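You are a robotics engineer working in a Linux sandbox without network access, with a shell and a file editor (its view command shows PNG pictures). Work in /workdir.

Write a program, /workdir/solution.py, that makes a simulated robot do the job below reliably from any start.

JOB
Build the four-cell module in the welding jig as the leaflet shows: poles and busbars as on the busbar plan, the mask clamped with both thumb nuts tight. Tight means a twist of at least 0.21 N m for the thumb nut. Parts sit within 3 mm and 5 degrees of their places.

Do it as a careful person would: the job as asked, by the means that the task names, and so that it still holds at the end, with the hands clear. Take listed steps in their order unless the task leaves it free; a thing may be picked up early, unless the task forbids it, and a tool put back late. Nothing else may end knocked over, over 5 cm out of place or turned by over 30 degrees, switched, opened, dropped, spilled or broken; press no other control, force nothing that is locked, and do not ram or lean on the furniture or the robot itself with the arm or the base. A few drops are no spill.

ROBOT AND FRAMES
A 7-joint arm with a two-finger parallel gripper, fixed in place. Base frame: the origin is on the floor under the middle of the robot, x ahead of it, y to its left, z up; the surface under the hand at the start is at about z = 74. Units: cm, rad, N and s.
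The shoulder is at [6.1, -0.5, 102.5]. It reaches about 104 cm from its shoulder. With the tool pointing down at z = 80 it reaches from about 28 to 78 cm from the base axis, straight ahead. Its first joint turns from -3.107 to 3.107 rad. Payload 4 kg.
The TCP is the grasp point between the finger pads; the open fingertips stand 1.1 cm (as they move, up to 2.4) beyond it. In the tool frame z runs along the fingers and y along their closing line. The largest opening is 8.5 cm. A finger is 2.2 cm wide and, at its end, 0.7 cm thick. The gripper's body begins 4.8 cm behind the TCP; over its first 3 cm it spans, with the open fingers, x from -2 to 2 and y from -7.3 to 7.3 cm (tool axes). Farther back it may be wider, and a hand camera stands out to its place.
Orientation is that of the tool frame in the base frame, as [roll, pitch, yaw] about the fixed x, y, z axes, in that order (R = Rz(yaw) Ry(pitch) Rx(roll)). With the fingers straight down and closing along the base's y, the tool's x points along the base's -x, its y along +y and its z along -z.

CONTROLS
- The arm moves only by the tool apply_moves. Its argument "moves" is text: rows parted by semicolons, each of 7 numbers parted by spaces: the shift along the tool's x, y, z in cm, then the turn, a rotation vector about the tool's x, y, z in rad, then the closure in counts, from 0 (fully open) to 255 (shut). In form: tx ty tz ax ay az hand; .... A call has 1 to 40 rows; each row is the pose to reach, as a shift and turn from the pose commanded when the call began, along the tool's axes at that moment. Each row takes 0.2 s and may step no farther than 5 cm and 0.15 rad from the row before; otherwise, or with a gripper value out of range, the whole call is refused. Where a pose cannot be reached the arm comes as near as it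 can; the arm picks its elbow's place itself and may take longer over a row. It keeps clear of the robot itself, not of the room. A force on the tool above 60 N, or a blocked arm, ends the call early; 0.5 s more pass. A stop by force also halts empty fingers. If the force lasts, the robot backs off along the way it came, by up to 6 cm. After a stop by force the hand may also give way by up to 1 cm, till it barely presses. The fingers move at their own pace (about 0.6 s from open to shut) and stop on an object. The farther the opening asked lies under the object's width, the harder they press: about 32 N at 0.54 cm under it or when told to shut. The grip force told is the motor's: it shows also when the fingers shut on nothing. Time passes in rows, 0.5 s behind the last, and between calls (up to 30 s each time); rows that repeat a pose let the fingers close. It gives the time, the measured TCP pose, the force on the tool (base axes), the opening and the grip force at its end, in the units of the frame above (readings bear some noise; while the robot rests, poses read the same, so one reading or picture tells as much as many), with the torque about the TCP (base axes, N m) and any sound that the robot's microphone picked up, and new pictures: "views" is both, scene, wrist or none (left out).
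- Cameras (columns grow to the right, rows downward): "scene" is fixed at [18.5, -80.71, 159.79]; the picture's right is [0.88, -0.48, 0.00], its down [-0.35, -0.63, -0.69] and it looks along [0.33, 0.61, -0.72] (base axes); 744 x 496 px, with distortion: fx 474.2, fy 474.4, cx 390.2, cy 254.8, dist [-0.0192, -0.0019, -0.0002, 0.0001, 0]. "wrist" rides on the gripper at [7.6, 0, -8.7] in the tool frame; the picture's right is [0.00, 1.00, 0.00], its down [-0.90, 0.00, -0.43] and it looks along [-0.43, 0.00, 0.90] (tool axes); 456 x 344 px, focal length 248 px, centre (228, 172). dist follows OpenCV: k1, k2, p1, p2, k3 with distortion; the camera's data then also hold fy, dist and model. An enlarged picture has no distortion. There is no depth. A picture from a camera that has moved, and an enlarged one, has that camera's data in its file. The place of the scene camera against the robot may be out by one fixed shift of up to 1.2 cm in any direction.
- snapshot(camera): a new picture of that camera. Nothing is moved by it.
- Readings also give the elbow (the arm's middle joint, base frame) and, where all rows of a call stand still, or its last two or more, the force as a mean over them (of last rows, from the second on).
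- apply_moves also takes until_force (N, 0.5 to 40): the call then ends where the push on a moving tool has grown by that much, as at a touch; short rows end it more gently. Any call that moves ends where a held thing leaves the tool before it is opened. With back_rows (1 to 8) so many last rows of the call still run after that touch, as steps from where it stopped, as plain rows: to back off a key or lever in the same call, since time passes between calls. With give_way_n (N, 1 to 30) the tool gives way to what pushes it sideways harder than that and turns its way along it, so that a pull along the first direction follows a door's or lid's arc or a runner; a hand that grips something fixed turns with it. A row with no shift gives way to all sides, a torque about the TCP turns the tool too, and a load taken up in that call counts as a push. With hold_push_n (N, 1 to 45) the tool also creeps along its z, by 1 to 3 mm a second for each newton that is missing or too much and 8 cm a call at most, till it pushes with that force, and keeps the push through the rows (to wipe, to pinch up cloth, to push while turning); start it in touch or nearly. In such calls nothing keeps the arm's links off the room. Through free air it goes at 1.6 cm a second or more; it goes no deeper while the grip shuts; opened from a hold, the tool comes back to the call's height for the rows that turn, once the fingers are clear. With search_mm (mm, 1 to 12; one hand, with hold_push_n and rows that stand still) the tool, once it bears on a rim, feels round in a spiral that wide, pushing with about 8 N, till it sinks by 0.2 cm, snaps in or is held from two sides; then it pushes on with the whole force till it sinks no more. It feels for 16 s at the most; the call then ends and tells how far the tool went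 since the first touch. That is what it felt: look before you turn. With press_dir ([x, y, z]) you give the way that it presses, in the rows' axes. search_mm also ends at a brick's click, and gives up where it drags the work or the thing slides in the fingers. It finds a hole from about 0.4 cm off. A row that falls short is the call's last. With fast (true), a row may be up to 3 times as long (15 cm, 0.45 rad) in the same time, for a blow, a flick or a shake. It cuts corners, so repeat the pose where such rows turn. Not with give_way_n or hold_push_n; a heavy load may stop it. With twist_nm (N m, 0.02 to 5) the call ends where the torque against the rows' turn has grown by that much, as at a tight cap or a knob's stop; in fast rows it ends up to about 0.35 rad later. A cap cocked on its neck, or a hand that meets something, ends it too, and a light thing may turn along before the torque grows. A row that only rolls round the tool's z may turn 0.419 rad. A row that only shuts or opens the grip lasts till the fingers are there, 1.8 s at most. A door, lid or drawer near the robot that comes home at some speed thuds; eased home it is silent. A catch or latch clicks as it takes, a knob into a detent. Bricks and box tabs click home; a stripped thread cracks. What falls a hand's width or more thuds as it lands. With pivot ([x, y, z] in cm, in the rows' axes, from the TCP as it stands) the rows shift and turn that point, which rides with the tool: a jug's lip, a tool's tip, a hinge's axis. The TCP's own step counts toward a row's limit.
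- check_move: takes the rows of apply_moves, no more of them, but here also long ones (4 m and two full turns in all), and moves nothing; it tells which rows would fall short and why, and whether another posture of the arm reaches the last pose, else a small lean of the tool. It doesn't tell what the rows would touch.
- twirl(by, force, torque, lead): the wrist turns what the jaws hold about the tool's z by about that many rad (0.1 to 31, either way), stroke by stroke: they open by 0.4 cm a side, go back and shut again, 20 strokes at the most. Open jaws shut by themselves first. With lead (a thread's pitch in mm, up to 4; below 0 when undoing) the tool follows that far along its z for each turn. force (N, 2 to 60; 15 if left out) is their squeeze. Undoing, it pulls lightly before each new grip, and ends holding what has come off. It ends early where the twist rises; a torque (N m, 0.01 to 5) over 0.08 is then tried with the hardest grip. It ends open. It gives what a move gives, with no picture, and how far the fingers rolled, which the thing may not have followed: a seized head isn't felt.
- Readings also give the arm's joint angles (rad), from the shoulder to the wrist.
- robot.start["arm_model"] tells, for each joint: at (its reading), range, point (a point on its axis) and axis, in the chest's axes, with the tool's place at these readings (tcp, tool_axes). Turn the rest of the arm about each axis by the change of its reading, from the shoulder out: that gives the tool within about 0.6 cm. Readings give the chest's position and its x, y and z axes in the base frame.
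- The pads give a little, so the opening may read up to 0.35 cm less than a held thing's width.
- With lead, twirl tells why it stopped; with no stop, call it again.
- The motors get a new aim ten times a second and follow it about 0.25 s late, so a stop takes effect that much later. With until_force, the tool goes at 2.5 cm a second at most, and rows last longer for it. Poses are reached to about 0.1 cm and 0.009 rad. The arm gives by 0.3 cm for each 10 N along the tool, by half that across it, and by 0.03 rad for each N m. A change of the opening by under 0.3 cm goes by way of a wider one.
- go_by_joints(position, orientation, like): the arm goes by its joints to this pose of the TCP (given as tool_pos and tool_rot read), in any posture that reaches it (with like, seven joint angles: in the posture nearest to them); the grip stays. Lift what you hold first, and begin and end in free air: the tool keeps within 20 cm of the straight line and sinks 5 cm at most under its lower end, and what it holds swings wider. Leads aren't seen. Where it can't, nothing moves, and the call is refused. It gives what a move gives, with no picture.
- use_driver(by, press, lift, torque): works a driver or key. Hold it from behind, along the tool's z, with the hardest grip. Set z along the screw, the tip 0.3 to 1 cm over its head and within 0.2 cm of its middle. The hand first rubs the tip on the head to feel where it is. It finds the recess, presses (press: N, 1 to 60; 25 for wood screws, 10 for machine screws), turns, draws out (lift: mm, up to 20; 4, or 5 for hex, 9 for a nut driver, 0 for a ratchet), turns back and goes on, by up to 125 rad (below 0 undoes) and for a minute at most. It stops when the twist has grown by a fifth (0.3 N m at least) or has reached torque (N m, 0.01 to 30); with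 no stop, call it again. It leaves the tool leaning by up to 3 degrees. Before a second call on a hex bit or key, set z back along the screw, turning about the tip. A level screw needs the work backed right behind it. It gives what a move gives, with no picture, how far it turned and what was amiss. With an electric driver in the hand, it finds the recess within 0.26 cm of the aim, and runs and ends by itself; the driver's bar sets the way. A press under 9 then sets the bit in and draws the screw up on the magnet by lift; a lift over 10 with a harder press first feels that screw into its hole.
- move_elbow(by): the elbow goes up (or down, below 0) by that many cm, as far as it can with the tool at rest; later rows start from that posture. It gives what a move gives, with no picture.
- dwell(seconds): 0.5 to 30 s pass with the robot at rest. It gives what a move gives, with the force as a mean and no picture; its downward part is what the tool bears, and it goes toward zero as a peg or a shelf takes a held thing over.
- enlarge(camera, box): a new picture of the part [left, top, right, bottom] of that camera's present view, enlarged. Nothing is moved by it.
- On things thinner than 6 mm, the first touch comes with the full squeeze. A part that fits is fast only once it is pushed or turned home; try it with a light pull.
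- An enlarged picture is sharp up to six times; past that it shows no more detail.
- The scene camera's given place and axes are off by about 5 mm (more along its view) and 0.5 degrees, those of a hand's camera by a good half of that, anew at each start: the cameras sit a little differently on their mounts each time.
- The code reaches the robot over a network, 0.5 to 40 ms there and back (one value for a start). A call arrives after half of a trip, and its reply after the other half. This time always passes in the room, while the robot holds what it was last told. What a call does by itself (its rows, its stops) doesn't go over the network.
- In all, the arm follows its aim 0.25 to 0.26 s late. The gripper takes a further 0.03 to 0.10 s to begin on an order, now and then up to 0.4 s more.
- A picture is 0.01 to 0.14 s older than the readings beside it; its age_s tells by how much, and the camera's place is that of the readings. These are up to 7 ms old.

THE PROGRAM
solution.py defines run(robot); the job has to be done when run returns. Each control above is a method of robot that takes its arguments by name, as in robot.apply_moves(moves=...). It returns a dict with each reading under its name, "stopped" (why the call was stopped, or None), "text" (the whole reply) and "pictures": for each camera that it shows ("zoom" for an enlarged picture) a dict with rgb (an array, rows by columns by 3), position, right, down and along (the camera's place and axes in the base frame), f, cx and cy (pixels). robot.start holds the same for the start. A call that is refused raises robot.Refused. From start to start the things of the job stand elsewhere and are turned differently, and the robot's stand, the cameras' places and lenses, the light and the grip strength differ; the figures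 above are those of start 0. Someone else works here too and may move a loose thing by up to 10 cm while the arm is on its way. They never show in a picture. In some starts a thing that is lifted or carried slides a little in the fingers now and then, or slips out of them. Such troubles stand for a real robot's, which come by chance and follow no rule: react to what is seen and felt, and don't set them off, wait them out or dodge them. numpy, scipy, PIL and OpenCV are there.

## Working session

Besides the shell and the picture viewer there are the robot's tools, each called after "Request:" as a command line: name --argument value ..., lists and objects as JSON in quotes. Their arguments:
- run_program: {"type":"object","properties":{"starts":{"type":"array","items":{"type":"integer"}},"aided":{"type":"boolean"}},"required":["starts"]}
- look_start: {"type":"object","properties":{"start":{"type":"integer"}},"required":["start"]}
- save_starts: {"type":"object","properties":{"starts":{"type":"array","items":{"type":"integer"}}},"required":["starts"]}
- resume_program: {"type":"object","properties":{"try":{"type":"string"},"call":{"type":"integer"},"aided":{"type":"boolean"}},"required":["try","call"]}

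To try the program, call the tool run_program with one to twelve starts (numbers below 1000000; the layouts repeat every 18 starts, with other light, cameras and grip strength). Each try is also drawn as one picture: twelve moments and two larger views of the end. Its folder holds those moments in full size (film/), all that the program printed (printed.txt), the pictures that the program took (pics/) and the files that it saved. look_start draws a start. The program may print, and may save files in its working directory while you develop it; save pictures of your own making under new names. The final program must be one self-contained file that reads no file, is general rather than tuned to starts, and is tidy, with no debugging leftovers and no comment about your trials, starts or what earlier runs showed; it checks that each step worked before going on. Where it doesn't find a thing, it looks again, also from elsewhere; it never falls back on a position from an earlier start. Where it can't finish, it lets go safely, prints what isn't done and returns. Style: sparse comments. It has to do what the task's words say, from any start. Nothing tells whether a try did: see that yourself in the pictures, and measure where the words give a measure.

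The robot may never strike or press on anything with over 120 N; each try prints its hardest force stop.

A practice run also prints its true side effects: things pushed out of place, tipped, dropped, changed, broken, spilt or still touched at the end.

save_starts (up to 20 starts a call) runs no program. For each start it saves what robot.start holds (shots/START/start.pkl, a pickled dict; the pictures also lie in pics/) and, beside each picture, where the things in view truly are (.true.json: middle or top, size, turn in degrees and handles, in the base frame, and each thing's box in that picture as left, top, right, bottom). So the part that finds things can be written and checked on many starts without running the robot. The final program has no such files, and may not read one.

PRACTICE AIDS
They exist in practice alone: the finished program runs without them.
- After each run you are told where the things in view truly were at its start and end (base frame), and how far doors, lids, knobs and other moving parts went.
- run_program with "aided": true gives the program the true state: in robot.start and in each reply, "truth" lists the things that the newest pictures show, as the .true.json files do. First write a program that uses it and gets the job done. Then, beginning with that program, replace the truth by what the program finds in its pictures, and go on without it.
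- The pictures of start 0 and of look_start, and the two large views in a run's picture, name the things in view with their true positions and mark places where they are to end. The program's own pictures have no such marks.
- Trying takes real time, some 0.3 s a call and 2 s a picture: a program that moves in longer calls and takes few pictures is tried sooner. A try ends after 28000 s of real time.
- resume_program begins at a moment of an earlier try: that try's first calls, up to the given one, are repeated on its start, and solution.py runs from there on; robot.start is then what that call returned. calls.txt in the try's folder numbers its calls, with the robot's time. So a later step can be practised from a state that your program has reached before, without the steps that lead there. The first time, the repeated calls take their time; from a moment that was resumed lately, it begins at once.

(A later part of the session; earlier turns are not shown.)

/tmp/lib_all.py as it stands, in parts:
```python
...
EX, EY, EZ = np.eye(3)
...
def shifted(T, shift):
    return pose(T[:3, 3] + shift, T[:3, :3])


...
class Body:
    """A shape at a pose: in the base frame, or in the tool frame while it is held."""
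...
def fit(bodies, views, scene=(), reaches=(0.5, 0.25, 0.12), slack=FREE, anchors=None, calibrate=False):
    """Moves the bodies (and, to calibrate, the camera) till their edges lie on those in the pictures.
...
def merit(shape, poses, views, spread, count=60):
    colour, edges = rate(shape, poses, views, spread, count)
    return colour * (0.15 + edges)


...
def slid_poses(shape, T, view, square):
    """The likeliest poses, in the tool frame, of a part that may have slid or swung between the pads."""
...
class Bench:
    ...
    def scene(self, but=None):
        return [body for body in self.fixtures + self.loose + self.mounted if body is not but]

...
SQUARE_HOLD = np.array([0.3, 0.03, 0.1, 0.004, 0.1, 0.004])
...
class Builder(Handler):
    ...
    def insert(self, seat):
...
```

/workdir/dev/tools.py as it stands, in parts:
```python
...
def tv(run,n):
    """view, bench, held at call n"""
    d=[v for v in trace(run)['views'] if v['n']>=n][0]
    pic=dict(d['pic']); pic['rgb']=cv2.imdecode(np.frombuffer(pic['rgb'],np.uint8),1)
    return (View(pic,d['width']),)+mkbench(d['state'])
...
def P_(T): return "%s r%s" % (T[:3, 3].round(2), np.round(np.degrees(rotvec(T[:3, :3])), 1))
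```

```bash
cd /workdir/dev; cat h_plan.py x_dev.py
```

```text
# ---------------------------------------------------------------- choosing a grip

Grip = collections.namedtuple("Grip", "T width")
Pick = collections.namedtuple("Pick", "grip opening run merit")

# The grip in which a part is fitted: the fingertips' height on it, the closing direction and the width.
FITTING = {CELL: (7.6, EY, 5.4), PLATE: (7.6, EY, 6.2), SEPARATOR: (7.6, EX, 0.3), COVER: (-0.15, EY, 5.4),
           MASK: (0.8, EY, 5.4), NUT: (0.3, EY, 2.72), LINK: (0.12, EY, 1.8), RED_BAR: (0.12, EY, 1.8),
           BLACK_BAR: (0.12, EY, 1.8)}
MAX_LEAN = 1.1


def make_grip(tip, approach, closing, width):
    return Grip(pose(tip - tip_reach(width) * approach, axes(approach, closing)), width)


@functools.cache
def fitting_grips(shape):
    height, closing, width = FITTING[shape]
    turns = np.arange(0, 2 * PI - 0.01, PI / 12 if shape is NUT else PI)
    shifts = (0, 1.5, -1.5, 3, -3) if shape in (COVER, MASK) else (0,)
    slants = (0, 0.2, -0.2, 0.4, -0.4) if shape in (PLATE, COVER, MASK) else (0,)
    heights = (height, 0) if shape is COVER else (height,)
    grips = [make_grip(np.array([x, 0, z + 1.1 * abs(slant)]) + 1.5 * slant * EX * (shape is PLATE),
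                       np.sin(slant) * EX - np.cos(slant) * EZ, rot(turn * EZ) @ closing, width)
             for turn, x, z, slant in itertools.product(turns, shifts, heights, slants)]
    if shape is SEPARATOR:
        # One that has fallen over is taken by its long edges, with the hand aslant.
        for face, side, slant, beyond in itertools.product((EX, -EX), (EY, -EY), (0.75, 0.95), (0.2, 0.8)):
            tip = 8.8 * EZ + (beyond - 1.1 * np.sin(slant)) * face
            grips.append(make_grip(tip, np.cos(slant) * face - np.sin(slant) * EZ, side, 6.2))
    return grips


@functools.cache
def turning_grips(shape):
    """Grips from all sides, for a part that has to be set down anew before it can be fitted."""
    size = shape.high - shape.low
    if shape is NUT:
        holds = [(heading(angle), size[0], 1.14 * EZ) for angle in np.arange(0, PI, PI / 12)]
        holds.append((EZ, size[2], 0.84 * EZ))
    elif shape in BUSBARS:
        holds = [(EX, size[0], 0.1 * EZ), (EY, size[1], 0.45 * EZ)]
    elif shape in (COVER, MASK):
        holds = [(EY, size[1], np.array([x, 0, shape.blocks[0, 2]])) for x in (0, 3, -3, 6, -6)]
    else:
        holds = [(axis, axis @ size, height * EZ) for axis in (EX, EY) for height in (8.6, 7.0, 5.5, 3.5)]
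    grips = []
    for (closing, width, centre), side, beyond in itertools.product(holds, (1, -1), (1.2, 0.7, 0.2, -0.1, -0.5)):
        for angle in np.arange(0, 2 * PI - 0.01, PI / 16):
            approach = rot(angle * closing) @ (EX if closing[2] else -EZ)
            if beyond > -0.2 or np.abs(approach).max() < 0.9 and shape.radius > 5:
                grips.append(make_grip(centre + beyond * approach, approach, side * closing, width))
    if shape in BUSBARS:
        for y, slant, side in itertools.product((0, 0.5, -0.5, 0.9, -0.9), np.arange(-5, 6) * PI / 16, (1, -1)):
            tip = np.array([0, y, 0.27 + 1.1 * abs(np.sin(slant))])
            grips.append(make_grip(tip, np.sin(slant) * EY - np.cos(slant) * EZ, side * EX, 0.89))
    return grips


@functools.cache
def skew_grips(shape):
    """Grips on two opposite edges of a part that lies flat and is too far off for the hand to stand square."""
    if shape not in (COVER, MASK, CELL, PLATE):
        return []
    centre, half = shape.blocks[0, :3], shape.blocks[0, 3:6]
    along, through = (EX, EZ) if shape in (COVER, MASK) else (EZ, EX)
    grips = []
    for skew, slant, shift, face in itertools.product((0.12, -0.12, 0.2, -0.2, 0.27, -0.27, 0.34, -0.34),
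                                                      np.arange(-3, 4) * 0.2, np.arange(-2, 3) * 0.25, (1, -1)):
        closing, inward = (rot(skew * along) @ axis for axis in (EY, face * through))
        edge = np.sign(closing) * half * (1 - along)
        upper = -edge * np.sign(face * through @ edge) @ inward
        for bite, side in itertools.product((0.9, 0.5), (1, -1)):
            width = 2 * edge @ closing - max(-2 * upper - bite, 0) * np.tan(abs(skew))
            tip = centre + shift * half * along + (upper + bite - 1.1 * abs(np.sin(slant))) * inward
            grips.append(make_grip(tip, np.cos(slant) * inward + np.sin(slant) * along, side * closing, width))
    return grips


class Planner(Mover):
    """Decides how a part is gripped and where it is carried to."""

    setbacks = 0

    def rated(self, body, grip):
        """The pick with this grip on the body where it is, or None."""
        T = body.T @ grip.T
        if lean(T) > MAX_LEAN or not self.arm.allows(T, 0.3) or self.room(T[None], grip.width, but=body)[0] < -0.08:
            return None
        if body.shape is not NUT and clearance(hand_shape(grip.width + 0.15, True), T, [body])[0] < 0:
            return None
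        depth = tip_reach(grip.width) - lowest(body.shape, inv(grip.T))
        run = min(depth, 4.5) + 1.2
        poses = np.array([backed(T, d) for d in np.arange(0.25, run + 0.5, 0.75)])
        options = []
        for spare in (2.2, 1.5, 1.0, 0.6):
            opening = min(grip.width + spare, MAX_OPENING)
            options.append((min(self.room(poses, opening, but=body).min(), (opening - grip.width) / 2), opening))
        play, opening = max(options, key=lambda option: round(option[0], 1))
        if play < 0.05 or not self.arm.reaches(poses[-1]):
            return None
        off_centre = np.linalg.norm(apply(inv(grip.T), body.shape.middle)[:2])
        skew = 0 if body.shape is NUT else np.arccos(min(np.abs(grip.T[:3, 1]).max(), 1))
        return Pick(grip, opening, run, 2 * min(play, 0.7) + 0.5 * min(depth, 2.5) - 0.12 * off_centre - 3 * skew
                    - 0.1 * abs(self.arm.spin(T)) - lean(T) ** 2)

    def picks(self, body, grips):
        """The picks that these grips allow; setbacks shuffle their merits, so that another one gets tried."""
        luck = np.random.default_rng(self.setbacks).normal(size=len(grips)) * 0.12 * self.setbacks
        picks = [(self.rated(body, grip), bonus) for grip, bonus in zip(grips, luck)]
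        return [pick._replace(merit=pick.merit + bonus) for pick, bonus in picks if pick is not None]

    def feasible(self, body, pick):
        T = body.T @ pick.grip.T
        return (self.way_up(backed(T, pick.run), pick.opening) is not None
                and self.way_up(T, pick.grip.width, Body(body.shape, inv(pick.grip.T)), body) is not None)

    def leads_on(self, body, P):
        """Whether the body, if it were left at P, could be gripped to be fitted or to be set upright."""
        if P[2, 2] > 0.9 or body.shape is SEPARATOR:
            grips = fitting_grips(body.shape)
        else:
            grips = [grip for grip in turning_grips(body.shape) if lean(grip.T) < 0.9 and lean(P @ grip.T) < 0.9]
        T, body.T = body.T, P
        picks = (self.rated(body, grip) for grip in grips)
        result = any(pick is not None and self.feasible(body, pick) for pick in picks)
        body.T = T
        return result

    def free_spots(self, body):
        """Bare places on the table within easy reach, the roomiest first."""
        bench = self.bench
        places = bench.places(3.0)
        places = places[bench.inset(places) > 8]
        reach = np.linalg.norm(places - self.arm.shoulder[:2], axis=1)
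        points = np.column_stack([places, np.full(len(places), bench.ground + 0.4)])
        others = [other for other in bench.scene(body) if other is not bench.table]
        free = clearance(DOT, placed(DOT, points, UPRIGHT), others, 10)
        score = free - 0.25 * np.maximum(np.abs(reach - 51) - 7, 0) - 0.08 * np.linalg.norm(points - body.middle, axis=1)
        score -= 0.4 * np.maximum(places[:, 1] - bench.border[:, 1].max() + 22, 0)
        score[(free < 4) | (reach > 68) | (reach < 28)] = -np.inf
        spots = []
        while len(spots) < 8 and np.isfinite(score.max()):
            spots.append(points[np.argmax(score)] - 0.4 * EZ)
            score[np.linalg.norm(points - spots[-1], axis=1) < 8] = -np.inf
        return spots

    def resting_place(self, body, grip, rest, spots):
        """A pose on the table in which the part can be left from this grip, or None."""
        shape, bench = body.shape, self.bench
        held = Body(shape, inv(grip.T))
        low = lowest(shape, pose(rotation=rest))
        if lowest(hand_shape(grip.width, True), pose(rotation=rest) @ grip.T) < low - 0.3 - 0.6 * (shape in BUSBARS):
            return None
        corners = np.array(list(itertools.product(*zip(shape.low, shape.high))))
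        options = []
        for (rank, spot), yaw in itertools.product(enumerate(spots), np.arange(0, 2 * PI, PI / 8)):
            P = placed(shape, spot[None], rot(yaw * EZ) @ rest)[0]
            P[2, 3] = spot[2] - low
            T = P @ grip.T
            if self.arm.allows(T, 2) and bench.inset(apply(P, corners)[:, :2]).min() > 3:
                out = self.arm.outward(spot)
                options.append((0.25 * rank + 0.2 * abs(self.arm.spin(T)) + out @ (P[:3, 2] - T[:3, 2]), P))
        others = [other for other in bench.scene(body) if other is not bench.table]
        hand = hand_shape(min(grip.width + 1.5, MAX_OPENING), True)
        for _, P in sorted(options, key=lambda option: option[0]):
            T = P @ grip.T
            poses = np.array([backed(T, d) for d in (0, 1.5, 3, 5)])
            if (clearance(shape, P, others)[0] > 2 and clearance(hand, poses, others).min() > 1.5
                    and self.way_up(shifted(T, 0.4 * EZ), grip.width, held, body) and self.leads_on(body, P)):
                return P
        return None

    def rests(self, shape):
        """The ways in which a part may be left on the table, the most useful first."""
        if shape is SEPARATOR:
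            return [ON_FACE, ON_FACE.T]
        if shape in (CELL, PLATE):
            return [UPRIGHT, ON_FACE, ON_FACE.T, ON_EDGE, ON_EDGE.T]
        return [UPRIGHT, ON_EDGE, ON_EDGE.T]

    def seat_merit(self, seat, grip, body):
        """How well a seat suits a grip: the camera sees most from the side of the jig's middle. None if not at all."""
        T = seat @ grip.T
        if not self.arm.allows(T) or lean(T) > MAX_LEAN or self.room(T[None], grip.width, but=body)[0] < -0.2:
            return None
        toward = (self.bench.jig.T[:3, 3] - T[:3, 3]) @ T[:3, 0]
        return np.clip(0.1 * toward, -0.6, 0.6) - 2 * max(abs(self.arm.spin(T)) - 2.0, 0) - 5 * lean(T)

    def plan(self, body, seats):
        """How to take the body: the pick, and the seat or else the resting place that it is carried to."""
        options = [(pick, seat, self.seat_merit(seat, pick.grip, body))
                   for pick in self.picks(body, fitting_grips(body.shape)) for seat in seats]
        options = [(pick.merit + merit_, pick, seat) for pick, seat, merit_ in options if merit_ is not None]
        for _, pick, seat in sorted(options, key=lambda option: -option[0])[:40]:
            if self.feasible(body, pick):
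                return pick, seat, True
        spots = self.free_spots(body)
        for grips in (turning_grips, skew_grips):
            picks = self.picks(body, grips(body.shape))
            for rest in self.rests(body.shape):
                leans = [lean(pose(rotation=rest) @ pick.grip.T) for pick in picks]
                ranked = sorted((angle ** 2 - pick.merit, i) for i, (angle, pick) in enumerate(zip(leans, picks))
                                if angle < MAX_LEAN)
                for pick in (picks[i] for _, i in ranked[:60]):
                    if self.feasible(body, pick):
                        place = self.resting_place(body, pick.grip, rest, spots)
                        if place is not None:
                            return pick, place, False
        raise Trouble("the %s cannot be gripped where it is" % body.shape.name, body.middle)

    def grippable(self, body, seats):
        try:
            return bool(self.plan(body, seats))
        except Trouble:
            return False


# ================= development tracing (not part of the final program)
import time as _time, pickle as _pickle, traceback as _tb
np.set_printoptions(suppress=True, precision=2, linewidth=200)
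_log = open("trace.txt", "w")
_st = dict(n=0, pic=0, depth=0, t=0.0)
def LOG(*a):
    print("%6.1f #%d" % (_st["t"], _st["n"]), " " * _st["depth"], *a, file=_log, flush=True)
def _p(T):
    return "%s r%s" % (T[:3, 3], np.round(np.degrees(rotvec(T[:3, :3])), 1))
_init = Arm.__init__
def _ai(s, robot):
    _st["start"] = dict(arm_model=robot.start["arm_model"], f=robot.start["pictures"]["wrist"]["f"]); _init(s, robot)
Arm.__init__ = _ai
_send = Arm.send
def _as(s, poses, grips=None, **o):
    r = _send(s, poses, grips, **o)
    if not r and not s.reply["stopped"]:
        LOG("SHORT", len(poses), _p(poses[-1]), "got", _p(s.measured()), s.reply["joint angles"], " | ".join(l for l in s.reply["text"].split("\n") if not l.startswith(("t:", "tool_", "ft_", "moment", "width", "grasp_f", "joint an", "chest"))))
    return r
Arm.send = _as
class _Robot:
    def __init__(s, r): s.r, s.start, s.Refused = r, r.start, r.Refused
    def __getattr__(s, name):
        def call(**k):
            _st["n"] += 1
            r = getattr(s.r, name)(**k)
            _st["t"] = r.get("t", _st["t"])
            if name in ("snapshot", "enlarge"):
                _st["pic"] += 1
            else:
                opts = {a: b for a, b in k.items() if a != "moves"}
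                if r.get("stopped") or "heard" in r["text"] or "reach" in r["text"] or name not in ("apply_moves", "dwell") or (opts and name != "dwell" and np.linalg.norm(r.get("ft_force", 0)) > 7):
                    txt = r["text"] if name not in ("apply_moves", "dwell") or (r.get("stopped") and not opts) or "reach" in r["text"] or "heard" in r["text"] else (r["stopped"] or "")[:90]
                    txt = " | ".join(l for l in txt.split("\n") if not l.startswith(("t:", "tool_", "ft_", "moment", "width", "grasp_f", "joint an", "elbow", "chest")))
                    LOG(name, opts, np.array(r.get("tool_pos", 0)), "F", np.array(r.get("ft_force", 0)), "w", r.get("width"), txt)
            return r
        return call
_views = []
def _wrap(cls, name, after=None, quiet=False):
    old = getattr(cls, name)
    def new(self, *a, **k):
        if not quiet: LOG(name, *[x.shape.name + _p(x.T) if isinstance(x, Body) else x.name if isinstance(x, Shape) else "" for x in a])
        _st["depth"] += not quiet
        t = _time.process_time()
        try:
            r = old(self, *a, **k)
        except Trouble as e:
            if not getattr(e, "seen", 0): LOG("TROUBLE", name, e); e.seen = 1
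            raise
        finally:
            _st["depth"] -= not quiet
        if after: after(self, r, *a)
        if quiet and _time.process_time() - t > 4: LOG(name, "cpu %.0f" % (_time.process_time() - t))
        return r
    setattr(cls, name, new)
def _b(b): return (b.shape.name, b.T.copy(), b.held, b.score, getattr(b, "width", 0))
def _state(m):
    B = m.bench
    return dict(fix=View.fix, gain=View.gain, border=B.border, fixtures=[_b(b) for b in B.fixtures], loose=[_b(b) for b in B.loose],
                mounted=[_b(b) for b in B.mounted], held=m.held and _b(m.held), aim=m.arm.aim, grip=m.arm.grip)
def _keep(m, v, *a):
    c = v.reported
    _views.append(dict(n=_st["n"], pic=dict(rgb=cv2.imencode(".png", v.rgb)[1].tobytes(), f=v.f, cx=v.centre[0] + .5, cy=v.centre[1] + .5, position=c[:3, 3], along=c[:3, 2], down=c[:3, 1]), width=v.opening, state=_state(m)))
_states = {}
def _mark(m, *a): _states[_st["n"]] = _state(m)
_wrap(Mover, "picture", _keep, True)
def _stock(m, r):
    LOG("fix", _p(View.fix), "ground", m.bench.ground)
    for b in m.bench.scene(): LOG("  ", b.shape.name, _p(b.T), "%.2f" % b.score)
_wrap(Mover, "take_stock", _stock)
_wrap(Bench, "find_parts", None, True)
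_seek = seek
def seek(shape, count, views, places, *a):
    t = _time.process_time(); r = _seek(shape, count, views, places, *a)
    if _st["n"] > 50 or len(r) < count: LOG("seek", shape.name, count, len(places), "tumbled" * bool(a[3:4] and a[3]), [_p(b.T) + " %.2f" % b.score for b in r], "cpu %.0f" % (_time.process_time() - t))
    return r
_wrap(Planner, "plan", lambda m, r, body, *a: LOG("plan final", r[2], "open %.1f/%.1f run %.1f lean %.2f/%.2f spin %.2f merit %.2f" % (r[0].opening, r[0].grip.width, r[0].run, lean(body.T @ r[0].grip.T), lean(r[1] @ r[0].grip.T), m.arm.spin(body.T @ r[0].grip.T), r[0].merit), "to", _p(r[1])), True)
_wrap(Bench, "confirm", lambda m, r, body, *a: LOG("confirm", body.shape.name, r, _p(body.T), "%.2f" % body.score), True)
def _hold(m, v, *a):
    P = inv(m.bench.jig.T) @ v.tool @ m.held.T
    LOG("hold", m.held.T[:3, 3], "pitch %.1f" % np.degrees(np.arctan2(m.held.T[0, 2], -m.held.T[2, 2])), "%.2f" % m.held.score, "jig", P[:3, 3], "up", np.degrees(P[:2, 2]), "yaw %.1f" % np.degrees(np.arctan2(P[1, 0], P[0, 0])), "w", m.arm.width, "F", m.arm.force)
_wrap(Handler, "measure_hold", _hold, True)
for _n in ("take", "set_down", "put_aside"): _wrap(Handler, _n, _mark)
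for _n in ("look_again", "search_table"): _wrap(Mover, _n, _mark)
_wrap(Handler, "let_go", lambda m, b, *a: LOG("left at", _p(inv(m.bench.jig.T) @ b.T)), True)
_wrap(Builder, "nut_gap", lambda m, r, nut, seat: LOG("nut gap %.2f score %.2f" % (r, nut.score), "tool", (inv(seat) @ m.arm.measured())[:3, 3]), True)
_wrap(Builder, "give_way", lambda m, r: LOG("give way", r), True)
for _n in ("hover", "insert", "run_down", "clamp", "reach_for"): _wrap(Builder, _n, _mark)
_wrap(Builder, "lower", lambda m, r, seat, *a: LOG("lowered to %.2f" % m.height(seat)), True)
_insp = Builder.inspect
def _i(m, b, seats):
    try: return _insp(m, b, seats)
    finally: LOG("inspect", b.shape.name, _p(inv(seats) @ b.T), "%.2f ev %.0f" % (b.score, getattr(b, "evidence", 0)))
Builder.inspect = _i
_wrap(Builder, "inspect", None, True)
_wrap(Builder, "recover", None)
_wrap(Builder, "make_way", None)
_unt = Mover.untwist
def _u(m):
    LOG("UNTWIST", m.arm.reply["joint angles"]); _unt(m); LOG("untwisted", m.arm.reply["joint angles"])
Mover.untwist = _u
_mount = Builder.mount
def _f(m, *a):
    _mark(m); LOG("STEP", len(m.bench.mounted), a[0].name, m.arm.reply["joint angles"])
    try: return _mount(m, *a)
    except Trouble as e:
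        if not getattr(e, "seen", 0): LOG("TROUBLE mount", e); e.seen = 1
        raise
Builder.mount = _f
_run = run
def run(robot):
    t = _time.time()
    try:
        _run(_Robot(robot))
    except Exception:
        LOG(_tb.format_exc()); print(_tb.format_exc()[-300:])
    finally:
        LOG("END real %.0f cpu %.0f" % (_time.time() - t, _time.process_time()))
        _pickle.dump(dict(views=_views, states=_states, start=_st.get("start")), open("trace.pkl", "wb"))
```

```bash
cd /workdir/dev; cat tools.py resume.py v.py t.sh plan_all.py; ls /workdir/runs | tail -30; df -h /workdir | tail -1
```

```text
import sys,pickle,importlib.util,glob
import numpy as np,cv2
np.set_printoptions(suppress=True,precision=3,linewidth=170)
src=''.join(open(f).read() for f in sorted(glob.glob('/workdir/dev/[a-w]_*.py')))
open('/tmp/lib_all.py','w').write(src)
sys.path.insert(0,'/tmp')
from lib_all import *
import lib_all
def load(f,tag=None):
    return [View(d['pic'],d['width']) for d in pickle.load(open(f,'rb')) if tag is None or d['tag']==tag]
def ortho(v,c,w,h,res=0.03,u=-EY,up=EX,grid=1.0):
    # picture: right=u, up=up, centred at c
    a=(np.arange(int(w/res))+.5)*res-w/2; b=h/2-(np.arange(int(h/res))+.5)*res
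    P=np.array(c,float)+a[None,:,None]*u+b[:,None,None]*up
    px,_=v.project(P); im=sample(v.rgb,px).copy(); im[~v.inside(px,0)]=0
    if grid:
        for k in np.arange(-int(w/2/grid),int(w/2/grid)+1):
            x=int((k*grid+w/2)/res); cv2.line(im,(x,0),(x,8 if k%5 else 16),(255,255,0),1)
        for k in np.arange(-int(h/2/grid),int(h/2/grid)+1):
            y=int((h/2-k*grid)/res); cv2.line(im,(0,y),(8 if k%5 else 16,y),(255,255,0),1)
    return im
def show(ims,cols=3,f='/tmp/a.png',sc=1):
    ims=[cv2.resize(i,None,fx=sc,fy=sc,interpolation=cv2.INTER_AREA if sc<1 else cv2.INTER_CUBIC) if sc!=1 else i for i in ims]
    w=max(i.shape[1] for i in ims);h=max(i.shape[0] for i in ims)
    M=np.zeros((h*(-(-len(ims)//cols)),w*cols,3),np.uint8)
    for k,i in enumerate(ims): M[k//cols*h:k//cols*h+i.shape[0],k%cols*w:k%cols*w+i.shape[1]]=i
    cv2.imwrite(f,M[...,::-1])
def draw(v,bodies,scene=(),sc=2,crop=None):
    im=cv2.resize(v.rgb,None,fx=sc,fy=sc,interpolation=cv2.INTER_CUBIC)
    for b in bodies:
        e=Edges(b,v,list(scene)+[x for x in bodies if x not in scene],0.12)
        if not e.count: continue
        _,m,l=e.misses(0.06)
        for p,n,k in zip(e.pixels,e.normal,l):
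            t=np.array([n[1],-n[0]])*1.5; c=(p+.5)*sc-.5
            cv2.line(im,tuple(((c-t)*16).astype(int)),tuple(((c+t)*16).astype(int)),(0,255,0) if k>.4 else (255,0,255),1,cv2.LINE_AA,4)
    return im
def fit_dims(make,P,free,body,views,scene=(),reaches=(0.4,0.25,0.15,0.1,0.1),slack=LEVEL,others=(),calibrate=False):
    P=dict(P); anchor=body.T.copy()
    for reach in reaches:
        body.shape=make(**P)
        if calibrate: fit([body]+list(others),views,scene,(reach,),slack,calibrate=True)
        E=[e for e in (Edges(body,v,scene,reach) for v in views) if e.count]
        D=[]
        for e in E:
            T=body.seen_from(e.view); base=outline(body.shape,T,e.view.eye)[0]
            D.append(np.stack([(outline(make(**{**P,k:P[k]+1e-5}),T,e.view.eye)[0]-base)[e.index]/1e-5 for k in free],2) if len(E)<4 else None) if len(E)<4 else None
        if len(E)>=4:
            sh=[make(**{**P,k:P[k]+1e-5}) for k in free]; D=[]
            for e in E:
                T=body.seen_from(e.view); base=outline(body.shape,T,e.view.eye)[0]
                D.append(np.stack([(outline(s,T,e.view.eye)[0]-base)[e.index]/1e-5 for s in sh],2))
        for tol in reach*np.array([.7,.45,.3,.25,.25]):
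            st=np.r_[slack**-2.,np.full(len(free),4.)]; H=np.diag(st); g=st*np.r_[offset(body.T,anchor,body.shape.middle),np.zeros(len(free))]
            ms=[]
            for e,d in zip(E,D):
                w,m,l=e.misses(tol); pull=e.pull(w); T=body.seen_from(e.view)
                fr=e.view.tool[:3,:3] if body.held else np.eye(3)
                J=np.hstack([pull@fr,np.cross(w-apply(T,body.shape.middle),pull)@fr,np.einsum('ni,nik->nk',pull@T[:3,:3],d)])
                W=e.weight*l**2/(.06**2+e.scale**2); H+=J.T@(J*W[:,None]); g+=J.T@(W*m); ms+=list(m[l>.3])
            s=-np.linalg.solve(H,g)
            body.T=shifted(turned(body.T,s[3:6],body.middle),s[:3])
            for k,x in zip(free,s[6:]): P[k]+=x
            for e,d in zip(E,D): e.points=e.points+d@s[6:]
    body.shape=make(**P); sd=np.sqrt(np.diag(np.linalg.inv(H)))[6:]
    print(', '.join(f'{k}={P[k]:.3f}({x:.3f})' for k,x in zip(free,sd)),'| rms %.3f n %d/%d'%(np.sqrt(np.mean(np.square(ms))),len(ms),sum(e.count for e in E)),body.T[:3,3],np.degrees(rotvec(body.T[:3,:3])))
    return P
ALL={s.name:s for s in (TABLE,WALL,JIG,RACK,TRAY,LEAFLET,PLAN,CELL,PLATE,SEPARATOR,COVER,MASK,NUT,LINK,RED_BAR,BLACK_BAR)}
ALL.update({'flat cell':CELL,'insulating cover':COVER,'welding mask':MASK})
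Z=lambda d:rot(np.radians(d)*EZ)
def world(k):
    View.fix,View.gain,border,L=pickle.load(open(f'/workdir/dev/world{k}.pkl','rb'))
    B=Bench(); B.border=border; B.fixtures=[]
    for n,T,s in L:
        b=Body(ALL[n],T); b.score=s; (B.loose if b.shape in STOCK else B.fixtures).append(b)
    B.table,B.jig,B.tray,B.rack=B.fixtures[:4]
    return B
def around(vs,p,r=9,n=6,px=200):
    out=[]
    for v in vs:
        u,d=v.project(np.array(p,float))
        if v.inside(u,0):
            h=r/d*v.f; M=np.array([[px/2/h,0,px/2-u[0]*px/2/h],[0,px/2/h,px/2-u[1]*px/2/h]]); out.append(cv2.warpAffine(v.rgb,M,(px,px),flags=cv2.INTER_CUBIC))
    return (out+[np.zeros((px,px,3),np.uint8)]*n)[:n]
def mkbody(t):
    b=Body(ALL[t[0]],t[1].copy(),t[2]); b.score=t[3]; b.width=t[4]; return b
def mkbench(s):
    View.fix,View.gain=s['fix'],s['gain']
    B=Bench(); B.border=s['border']; B.fixtures,B.loose,B.mounted=([mkbody(t) for t in s[k]] for k in ('fixtures','loose','mounted'))
    if len(B.fixtures)>3: B.table,B.jig,B.tray,B.rack=B.fixtures[:4]
    return B,(s['held'] and mkbody(s['held']))
_tr={}
def trace(run):
    if run not in _tr: _tr[run]=pickle.load(open(glob.glob(f'/workdir/runs/{run}')[0]+'/trace.pkl','rb'))
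    return _tr[run]
def tv(run,n):
    """view, bench, held at call n"""
    d=[v for v in trace(run)['views'] if v['n']>=n][0]
    pic=dict(d['pic']); pic['rgb']=cv2.imdecode(np.frombuffer(pic['rgb'],np.uint8),1)
    return (View(pic,d['width']),)+mkbench(d['state'])
def over(run,n,sc=1.3,plain=False):
    v,B,h=tv(run,n); bs=[b for b in B.scene() if b.shape is not TABLE]+([h] if h else [])
    im=draw(v,[] if plain else bs,bs,sc); cv2.putText(im,str(n),(3,15),0,.5,(255,255,0),1); return im
def topmap(B,extra=(),sc=4.2):
    im=np.full((int(85*sc),int(130*sc),3),255,np.uint8)
    px=lambda p:np.round(np.stack([(65-p[...,1])*sc,(100-p[...,0])*sc],-1)*16).astype(np.int32)
    cv2.polylines(im,[px(B.border)],True,(0,150,0),1,cv2.LINE_AA,4)
    for r in (72,):
        cv2.polylines(im,[px(np.array([[6.1,-.5,0]+r*heading(a) for a in np.linspace(-1.2,1.2,50)]))],False,(255,0,0),1,cv2.LINE_AA,4)
    C={CELL:(0,0,255),PLATE:(0,0,0),COVER:(255,120,0),NUT:(200,160,0),MASK:(150,0,150),RED_BAR:(255,0,0)}
    for b in B.scene()[1:]+list(extra):
        for k in b.shape.blocks:
            P=apply(b.T,k[:3]+k[3:6]*np.array(list(itertools.product((1,-1),repeat=3))))
            cv2.polylines(im,[cv2.convexHull(px(P))],True,C.get(b.shape,(130,130,130)),1,cv2.LINE_AA,4)
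    return im
class _R: pass
def mk(run,n):
    t=trace(run); r=_R(); am=t['start']['arm_model']
    r.start={'arm_model':am,'chest position':[0,0,102.48],'tool_pos':[45,0,110],'tool_rot':[PI,0,PI],'width':8.5,'joint angles':am['at']}
    S={v['n']:v['state'] for v in t['views']}; S.update(t['states']); k=max(k for k in S if k<=n)
    m=Builder(r); m.bench,m.held=mkbench(S[k]); m.arm.aim=S[k]['aim']; return m
def P_(T): return "%s r%s" % (T[:3, 3].round(2), np.round(np.degrees(rotvec(T[:3, :3])), 1))
"""resume.py RUN_K CALL 'code using m' : dev build that goes on from a moment of an earlier try"""
import sys,pickle,base64,zlib,subprocess,numpy as np
run,call,code=sys.argv[1].replace('_','_start'),int(sys.argv[2]),sys.argv[3]
t=pickle.load(open(f'/workdir/runs/{run}/trace.pkl','rb'))
S={v['n']:v['state'] for v in t['views']}; S.update(t['states'])
n=max(k for k in S if k<=call); print('state of call',n)
st=t.get('start') or pickle.load(open('/workdir/shots/%d/start.pkl'%(int(run.split('start')[1])%18),'rb'))
start=dict(arm_model=st['arm_model'],f=st['f'] if 'f' in st else st['pictures']['wrist']['f'])
blob=base64.b64encode(zlib.compress(pickle.dumps((S[n],start,call)))).decode()
open('/tmp/x_res.py','w').write('''
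import base64 as _b64, zlib as _zl
_S,_START,_CALL=_pickle.loads(_zl.decompress(_b64.b64decode("%s")))
_ALL={s.name:s for s in (TABLE,WALL,JIG,RACK,TRAY,LEAFLET,PLAN,CELL,PLATE,SEPARATOR,COVER,MASK,NUT,LINK,RED_BAR,BLACK_BAR)}
def _mk(t):
    b=Body(_ALL[t[0]],t[1].copy(),t[2]); b.score=t[3]; b.width=t[4]; b.reading=t[4]; b.anchor=b.T.copy(); return b
def _run(robot):
    robot.start={**robot.start,"arm_model":_START["arm_model"],"pictures":{"wrist":dict(rgb=np.zeros((344,456,3),np.uint8),f=_START["f"])}}
    _st["n"]=_CALL
    m=Builder(robot); B=m.bench; View.fix,View.gain=_S["fix"],_S["gain"]; B.border=_S["border"]
    B.fixtures,B.loose,B.mounted=([_mk(t) for t in _S[k]] for k in ("fixtures","loose","mounted"))
    B.table,B.jig,B.tray,B.rack=B.fixtures[:4]
    m.held=_S["held"] and _mk(_S["held"]); m.arm.grip=_S["grip"]
    m.take_stock=lambda: None
    exec(%r,{**globals(),"m":m,"B":B,"arm":m.arm})
'''%(blob,code))
subprocess.run(['./make.sh','x_dev.py','/tmp/x_res.py'])
import sys; sys.path.insert(0,'/workdir/dev')
from tools import *
a=sys.argv[1:]; sc=1.2; cols=3; plain=False; ims=[]
for x in a:
    if x.startswith('s='): sc=float(x[2:])
    elif x.startswith('c='): cols=int(x[2:])
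    elif x=='p': plain=not plain
    elif '_' in x: run=x.replace('_','_start')
    else: ims.append(over(run,int(x),sc,plain))
show(ims,min(cols,len(ims)))
#!/bin/bash
# t.sh run_start 'from' 'to' [maxlines]
sed -n "/$2/,/$3/p" /workdir/runs/${1/_/_start}/trace.txt | sed 's/mean force: [^|]*| //; s/: the force on the tool.*//; s/apply_moves {.until_force.: /uf /; s/  */ /g; s/\[ /[/g; s/ \]/]/g; s/plan final/plan/' | grep -v -E "seek .*\[\] cpu|find_parts cpu" | uniq -f2 | cut -c1-${W:-170} | head -${4:-60}
import sys,time; sys.path.insert(0,'/workdir/dev')
from tools import *
class R: pass
for k in map(int,sys.argv[1:]):
    r=R(); r.start=pickle.load(open(f'/workdir/shots/{k}/start.pkl','rb'))
    m=Builder(r); B=m.bench=world(k); B.tray.T[2,3]=B.rack.T[2,3]=B.ground+.8; B.fixtures.append(Body(WALL,pose([0,B.border[:,1].max()+2.5,B.ground])))
    for sh,p in zip((LINK,LINK,LINK,RED_BAR,BLACK_BAR),PEDESTALS): B.loose.append(Body(sh,B.tray.T@pose([*p,1],QUARTER)))
    for sh,seat in STEPS:
        seats=m.seats(sh,seat); t=time.time(); b=m.choose(sh,seats); line=''
        try:
            for i in range(5):
                p,g,f=m.plan(b,seats); T=b.T@p.grip.T
                if not f or p.merit<1.2 or line: line+=' | %s %s open %.1f/%.1f lean %.2f/%.2f skew %.2f merit %.2f'%(b.middle.round(0),f,p.opening,p.grip.width,lean(T),lean(g@p.grip.T),np.arccos(np.abs(p.grip.T[:3,1]).max()),p.merit)
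                b.T=g
                if f: break
        except Trouble as e: line+=' FAIL %s %s'%(b.middle,e); b.T=seats[0]
        B.loose.remove(b); B.mounted.append(b)
        if line: print(k,sh.name,line,'%.1fs'%(time.time()-t),flush=True)
015_start2
015_start3
015_start7
016_start7
017_start15
018_start36
018_start37
018_start38
018_start40
018_start41
018_start42
018_start43
018_start44
018_start45
018_start47
018_start48
018_start51
019_start43
020_start55
020_start57
020_start58
020_start59
020_start60
020_start61
020_start64
020_start66
020_start67
020_start68
020_start70
020_start71
/dev/vda        252G  3.9G   78G   5% /
```

```bash
cd /workdir/dev; W=190 ./t.sh 020_71 'STEP 10' 'STEP 15' 70
```

```text
 728.7 #450 STEP 10 link busbar [-1.037, 0.78, -1.292, 1.787, 0.997, 1.325, 1.025]
 728.7 #450 plan True open 4.0/1.8 run 2.2 lean 0.00/0.00 spin -0.81 merit 1.81 to [47.62 -12.98 86.6] r[0. 0. 89.9]
 728.7 #450 take link busbar[38.44 -38.72 75.8] r[-0. 0. 83.9] 
 728.7 #450 plan True open 4.0/1.8 run 2.2 lean 0.00/0.00 spin -0.81 merit 1.81 to [47.62 -12.98 86.6] r[0. 0. 89.9]
 736.3 #453 confirm link busbar True [38.46 -38.66 75.8] r[-0. 0. 83.8] 0.78
 736.3 #453 plan True open 4.0/1.8 run 2.2 lean 0.00/0.00 spin -0.81 merit 1.81 to [47.62 -12.98 86.6] r[0. 0. 89.9]
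 741.0 #457 confirm link busbar True [38.49 -38.64 75.8] r[-0. 0. 84.1] 0.82
 741.0 #457 confirm link busbar True [38.48 -38.65 75.8] r[-0. 0. 84.] 0.81
 746.4 #460 hover 
 751.0 #463 hold [-0.18 0. 3.61] pitch -19.3 0.80 jig [1.5 3.28 14.46] up [-0.11 19.03] yaw 90.1 w 1.78 F [-0.6 -0.2 -0.1]
 751.0 #463 insert 
 754.6 #466 hold [-0.21 0. 3.61] pitch -18.9 0.78 jig [1.78 3.13 12.38] up [-0.18 -0.25] yaw 89.9 w 1.78 F [0.8 0. 0.3]
 756.5 #469 hold [-0.22 0.01 3.61] pitch -18.6 0.77 jig [1.64 3.04 12.35] up [0.05 -0.09] yaw 89.9 w 1.78 F [0.7 0. 0.1]
 759.9 #471 uf 5.0} [47.7 -14.42 90.04] F [0.9 -0.1 0.4] w 1.78 stopped in row 4
 759.9 #471 lowered to 0.09
 762.8 #473 left at [1.67 3.01 11.49] r[0.2 -0.1 89.9]
 763.8 #475 inspect link busbar [-0.15 -0.08 0.13] r[0.4 -0.7 0.4] 0.73 ev 56
 763.8 #475 STEP 11 link busbar [-1.007, 0.665, -0.763, 1.529, 0.14, 1.215, -1.295]
 763.8 #475 plan True open 4.0/1.8 run 2.2 lean 0.00/0.00 spin -0.62 merit 1.78 to [44.42 -16.06 86.6] r[0. 0. 89.9]
 763.8 #475 take link busbar[38.51 -46.56 75.8] r[-0. 0. -90.1] 
 763.8 #475 plan True open 4.0/1.8 run 2.2 lean 0.00/0.00 spin -0.62 merit 1.78 to [44.42 -16.06 86.6] r[0. 0. 89.9]
 768.3 #478 confirm link busbar True [38.53 -46.54 75.8] r[-0. -0. -90.1] 0.76
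 768.3 #478 plan True open 4.0/1.8 run 2.2 lean 0.00/0.00 spin -0.62 merit 1.82 to [44.42 -16.06 86.6] r[0. 0. 89.9]
 773.1 #482 confirm link busbar True [38.56 -46.49 75.8] r[-0. -0. -90.2] 0.80
 773.1 #482 confirm link busbar True [38.55 -46.51 75.8] r[-0. -0. -90.1] 0.78
 778.5 #485 hover 
 786.3 #488 hold [-0.06 -0.02 2.58] pitch -0.5 0.85 jig [-1.59 0.14 15.53] up [0.38 -0.39] yaw 90.2 w 1.79 F [0.8 0.5 0.]
 786.3 #488 insert 
 789.0 #491 hold [-0.05 -0.02 2.58] pitch -0.5 0.86 jig [-1.59 -0.05 12.38] up [0.01 -0.13] yaw 90.2 w 1.79 F [-0.4 0.7 -0.7]
 792.8 #493 uf 5.0} [44.46 -15.99 89.26] F [-0.4 1. 0.6] w 1.79 stopped in row 5
 792.8 #493 lowered to 0.08
 795.7 #495 left at [-1.58 0.01 11.48] r[0.2 -0.1 90.1]
 796.7 #497 inspect link busbar [-0.12 -0.02 -0.01] r[0.4 -0.8 0.1] 0.88 ev 68
 796.7 #497 STEP 12 link busbar [-1.176, 0.831, -1.407, 1.759, 0.86, 1.333, 1.143]
 796.7 #497 plan True open 4.0/1.8 run 2.2 lean 0.00/0.00 spin -0.55 merit 1.84 to [47.62 -19.14 86.6] r[-0. 0. -90.1]
 796.7 #497 take link busbar[38.5 -54.03 75.8] r[0. -0. 89.9] 
 796.7 #497 plan True open 4.0/1.8 run 2.2 lean 0.00/0.00 spin -0.55 merit 1.84 to [47.62 -19.14 86.6] r[-0. 0. -90.1]
 804.1 #500 confirm link busbar True [38.55 -54.05 75.8] r[-0. 0. 89.9] 0.77
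 804.1 #500 plan True open 4.0/1.8 run 2.2 lean 0.00/0.00 spin -0.55 merit 1.84 to [47.62 -19.14 86.6] r[-0. 0. -90.1]
 808.7 #504 confirm link busbar True [38.54 -54.01 75.8] r[-0. 0. 89.7] 0.79
 808.7 #504 confirm link busbar True [38.54 -54.03 75.8] r[-0. 0. 89.8] 0.80
 814.0 #507 hover 
 821.8 #510 hold [0.1 0. 2.59] pitch -1.5 0.78 jig [1.79 -3.05 15.4] up [-0.01 -1.26] yaw -90.2 w 1.83 F [0.3 0.1 -0.6]
 821.8 #510 insert 
 824.5 #513 hold [0.09 -0. 2.58] pitch -0.8 0.84 jig [1.5 -3.06 12.32] up [0.05 0.63] yaw -89.7 w 1.83 F [0. 0.5 -0.3]
 826.4 #516 hold [0.09 -0.01 2.59] pitch -0.6 0.82 jig [1.66 -3.13 12.31] up [-0.16 0.34] yaw -90.3 w 1.83 F [-0.6 -0.3 -0.4]
 830.1 #518 uf 5.0} [47.54 -19.14 89.27] F [-0.4 0.5 0.4] w 1.83 stopped in row 6
 830.1 #518 lowered to 0.08
 833.3 #520 left at [1.52 -3.03 11.48] r[-0.2 -0.4 -90.3]
 834.3 #522 inspect link busbar [0.13 -0.03 0.01] r[0. 0.6 -0.9] 0.88 ev 63
 834.3 #522 STEP 13 red end busbar [-1.133, 0.862, -1.34, 1.628, 0.873, 1.363, 1.23]
 834.3 #522 plan False open 6.4/4.2 run 2.7 lean 0.27/0.59 spin -1.48 merit 1.91 to [59.5 -18.5 74.] r[0. 0. 0.]
 834.3 #522 take red end busbar[32.54 -39.31 75.5] r[37.5 -39.6 -83.2] 
 834.3 #522 plan False open 6.4/4.2 run 2.7 lean 0.27/0.59 spin -1.48 merit 1.91 to [59.5 -18.5 74.] r[0. 0. 0.]
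 847.3 #525 confirm red end busbar True [32.5 -39.25 75.47] r[38. -38.9 -84.] 0.83
 847.3 #525 plan False open 6.4/4.2 run 2.7 lean 0.47/0.39 spin -0.89 merit 1.73 to [59.5 -18.5 74.] r[0. 0. 0.]
 853.5 #529 confirm red end busbar True [32.58 -39.23 75.43] r[37.2 -37.7 -84.6] 0.80
 853.5 #529 confirm red end busbar True [32.51 -39.24 75.45] r[36.9 -37. -84.8] 0.85
 858.7 #532 set_down 
 865.4 #535 hold [-0.03 -0.01 2.16] pitch 20.2 0.86 jig [13.34 -2.38 2.67] up [0.18 2.2] yaw -0.1 w 4.21 F [-0.6 0. 0.3]
 869.4 #537 uf 3} [59.45 -17.86 76.51] F [-0.4 0.1 1.2] w 4.21 stopped in row 7
 872.7 #539 left at [13.44 -2.5 -0.72] r[0. 0.2 0.2]
 872.7 #539 take red end busbar[59.45 -18.58 74.01] r[0. 0.2 0.1] 
 872.7 #539 plan True open 4.0/1.8 run 2.2 lean 0.00/0.00 spin 0.33 merit 1.58 to [44.43 -10.14 86.6] r[-0. 0. -90.1]
 878.4 #542 confirm red end busbar True [59.65 -18.65 74.] r[0. -0. 0.7] 0.73
 878.4 #542 plan True open 4.0/1.8 run 2.2 lean 0.00/0.00 spin 0.34 merit 1.57 to [44.43 -10.14 86.6] r[-0. 0. -90.1]
 883.1 #546 confirm red end busbar True [59.65 -18.62 74.] r[0. -0. 0.8] 0.72
 883.1 #546 confirm red end busbar True [59.65 -18.64 74.] r[0. -0. 0.8] 0.75
 888.5 #549 hover 
 894.1 #552 hold [-0.16 -0.01 2.57] pitch -1.9 0.79 jig [-1.67 6.14 15.45] up [-0.18 1.97] yaw -90.0 w 1.82 F [0.7 -0.3 0.]
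```

```bash
cd /workdir/dev; export OMP_NUM_THREADS=1; cat > /tmp/t1.py <<'E'
import sys; sys.path.insert(0,'/workdir/dev')
from tools import *
v,B,h=tv('020_start71',463)
print(P_(h.T))
sc=B.scene()
def rep(tag,b): print(tag,b.T[:3,3],'pitch %.1f'%np.degrees(np.arctan2(b.T[0,2],-b.T[2,2])),'%.2f'%b.score)
b=Body(h.shape,h.T.copy(),True); fit([b],[v],sc,(0.5,0.25,0.1),SQUARE_HOLD); rep('plain',b)
S=np.arange(0,1.2,0.1); P=np.array([shifted(h.T,s*EZ) for s in S])
print(merit(h.shape,v.tool@P,[v],0.1,120))
for s in (0,0.2,0.3,0.4,0.6):
    b=Body(h.shape,shifted(h.T,s*EZ),True); fit([b],[v],sc,(0.3,0.15,0.1),np.array([.1,.03,.3,.004,.03,.004])); rep('slide %.1f'%s,b)
for T in slid_poses(h.shape,h.T,v,True):
    b=Body(h.shape,T,True); rep('seed',b); fit([b],[v],sc,(0.4,0.2,0.1),SQUARE_HOLD*[1,1,3,1,1,1]); rep('  fit',b)
E
python /tmp/t1.py; grep -h "inspect \(red\|black\|link\)" ../runs/020_start*/trace.txt | awk '{$1="";$2="";print}' | sort | cut -c1-110 | head -60
```

```text
[0.   0.   2.57] r[  0. 180.   0.]
plain [-0.144 -0.     2.571] pitch -1.9 0.74
[0.42  0.316 0.306 0.321 0.316 0.326 0.331 0.316 0.303 0.279 0.251 0.236]
slide 0.0 [-0.056 -0.003  2.498] pitch -0.8 0.69
slide 0.2 [-0.081 -0.003  2.542] pitch -0.6 0.70
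slide 0.3 [-0.023 -0.006  2.812] pitch 0.3 0.36
slide 0.4 [0.054 0.001 3.081] pitch 0.0 0.46
slide 0.6 [0.034 0.006 3.169] pitch -0.1 0.48
seed [0.438 0.    4.393] pitch -41.3 0.00
  fit [ 0.434 -0.008  4.334] pitch -44.7 0.62
seed [-0.214  0.     5.336] pitch -37.8 0.00
  fit [-0.2   -0.011  5.312] pitch -40.4 0.43
seed [-0.631  0.     3.421] pitch 17.2 0.00
  fit [-0.663  0.014  3.431] pitch 6.4 0.66
seed [-0.206  0.     3.699] pitch -20.6 0.00
  fit [-0.179  0.001  3.61 ] pitch -19.3 0.80
  inspect black end busbar [ 0.03 -0.05 0.07] r[-0.6 1.7 1.7] 0.82 ev 56
  inspect black end busbar [ 0.03 0.06 -0. ] r[ 0.5 0.3 -0. ] 0.86 ev 56
  inspect black end busbar [ 0.05 0.01 -0.04] r[0.5 0.3 0. ] 0.89 ev 58
  inspect black end busbar [ 0.07 -0. -0.03] r[0.5 0.8 0.3] 0.84 ev 56
  inspect black end busbar [ 0.17 0.07 -0.01] r[ 0.4 1.3 -0.1] 0.82 ev 60
  inspect black end busbar [-0.01 0.09 0.06] r[0.6 0.8 0.1] 0.86 ev 58
  inspect black end busbar [-0.12 0.02 0.12] r[-0.8 1.6 0.3] 0.80 ev 55
  inspect black end busbar [0.02 0.03 0.03] r[0.8 0.5 0.4] 0.86 ev 56
  inspect black end busbar [0.05 0.05 0.04] r[ 0.4 0.7 -0.1] 0.80 ev 58
  inspect black end busbar [0.1 0.07 0.18] r[ 0.6 -1.9 0.6] 0.80 ev 55
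  inspect link busbar [ 0. 0.09 -0.1 ] r[ 0.5 -0.2 -0. ] 0.89 ev 58
  inspect link busbar [ 0.01 -0.11 0.01] r[-0.5 1. -0.3] 0.89 ev 63
  inspect link busbar [ 0.02 -0.01 -0.01] r[ 0.2 -1. 0.2] 0.90 ev 62
  inspect link busbar [ 0.02 -0.06 0.06] r[-0. 1.4 0.1] 0.89 ev 63
  inspect link busbar [ 0.02 -0.08 -0.06] r[ 0.2 0.4 -0.2] 0.89 ev 65
  inspect link busbar [ 0.03 -0.01 -0.04] r[ 0.3 -0.1 -0.2] 0.87 ev 63
  inspect link busbar [ 0.04 -0.05 -0.09] r[ 0.2 -0.8 0.1] 0.88 ev 58
  inspect link busbar [ 0.04 -0.06 -0.14] r[-0.3 1.2 -0.3] 0.90 ev 56
  inspect link busbar [ 0.05 -0.01 0.01] r[-0.2 0.5 -0.1] 0.91 ev 63
  inspect link busbar [ 0.05 -0.05 0.03] r[0. 0.8 0.2] 0.88 ev 63
  inspect link busbar [ 0.07 -0.03 0.01] r[-0. -0. 0.2] 0.90 ev 63
  inspect link busbar [ 0.09 -0. -0.05] r[ 0.2 0.5 -0.6] 0.88 ev 62
  inspect link busbar [ 0.09 0.03 -0.02] r[ 0.6 0.5 -0.3] 0.88 ev 63
  inspect link busbar [ 0.13 -0.03 0.01] r[ 0. 0.6 -0.9] 0.88 ev 63
  inspect link busbar [ 0.16 -0.03 0.02] r[ 0.3 2.1 -0.4] 0.87 ev 59
  inspect link busbar [-0.01 0.01 -0.03] r[ 0.3 -0.4 0.1] 0.91 ev 62
  inspect link busbar [-0.01 0.01 -0.08] r[-0.2 0.8 0.1] 0.88 ev 57
  inspect link busbar [-0.01 0.02 -0.04] r[-0.3 0.2 -0.2] 0.90 ev 64
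  inspect link busbar [-0.01 0.1 -0.07] r[ 0.4 0.1 -0.1] 0.90 ev 65
  inspect link busbar [-0.03 -0.06 -0.06] r[-0.4 -0.2 -0.3] 0.88 ev 64
  inspect link busbar [-0.03 -0.1 0.03] r[ 0.3 -0.3 0.4] 0.90 ev 63
  inspect link busbar [-0.04 -0.04 0.09] r[0.1 1.6 0.2] 0.88 ev 63
  inspect link busbar [-0.05 0.05 0.1 ] r[ 0.2 -1.6 -0.4] 0.89 ev 63
  inspect link busbar [-0.07 -0.03 0.01] r[ 0. -0.4 -0.4] 0.91 ev 62
  inspect link busbar [-0.11 0.05 0.03] r[-0.2 -1.1 -0.2] 0.86 ev 60
  inspect link busbar [-0.12 -0.02 -0.01] r[ 0.4 -0.8 0.1] 0.88 ev 68
  inspect link busbar [-0.14 -0.05 -0. ] r[ 0.2 -0.4 -0.7] 0.91 ev 62
  inspect link busbar [-0.15 -0.08 0.13] r[ 0.4 -0.7 0.4] 0.73 ev 56
  inspect link busbar [0.07 0.01 0.02] r[ 0.1 -0.1 0.2] 0.89 ev 62
  inspect link busbar [0.07 0.03 0.04] r[0.3 0.5 0.2] 0.89 ev 63
  inspect link busbar [0.07 0.04 0.06] r[-0.1 1. -0.1] 0.90 ev 63
  inspect link busbar [0.08 0.03 0.09] r[-0.1 1.2 0.8] 0.90 ev 64
  inspect link busbar [0.12 0.01 0.03] r[0.1 0.6 0.1] 0.87 ev 64
  inspect red end busbar [ 0.04 -0.06 0.14] r[ 0.2 -3. 0.3] 0.83 ev 58
  inspect red end busbar [ 0.05 -0.09 0.27] r[-0.8 -3.2 0.9] 0.77 ev 59
  inspect red end busbar [-0. -0.15 0.25] r[-0.6 3.1 0.4] 0.67 ev 59
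  inspect red end busbar [-0.02 -0.07 0.23] r[-0.1 1.4 1.4] 0.75 ev 59
  inspect red end busbar [-0.02 -0.1 0.16] r[-1. 3.2 0.4] 0.74 ev 58
  inspect red end busbar [-0.03 -0.01 0.25] r[ 0.3 -0.3 0.3] 0.81 ev 57
  inspect red end busbar [-0.03 -0.04 0.23] r[0.6 3.1 1.1] 0.80 ev 58
  inspect red end busbar [-0.03 0.07 0.23] r[0.4 3. 0.8] 0.77 ev 58
  inspect red end busbar [-0.04 -0.16 0.26] r[-0.4 3. -0.1] 0.67 ev 59
  inspect red end busbar [-0.06 0.01 -0.03] r[0.3 0.5 0.7] 0.88 ev 56
  inspect red end busbar [-0.09 0. 0.23] r[-0.1 1.5 0.8] 0.76 ev 58
```

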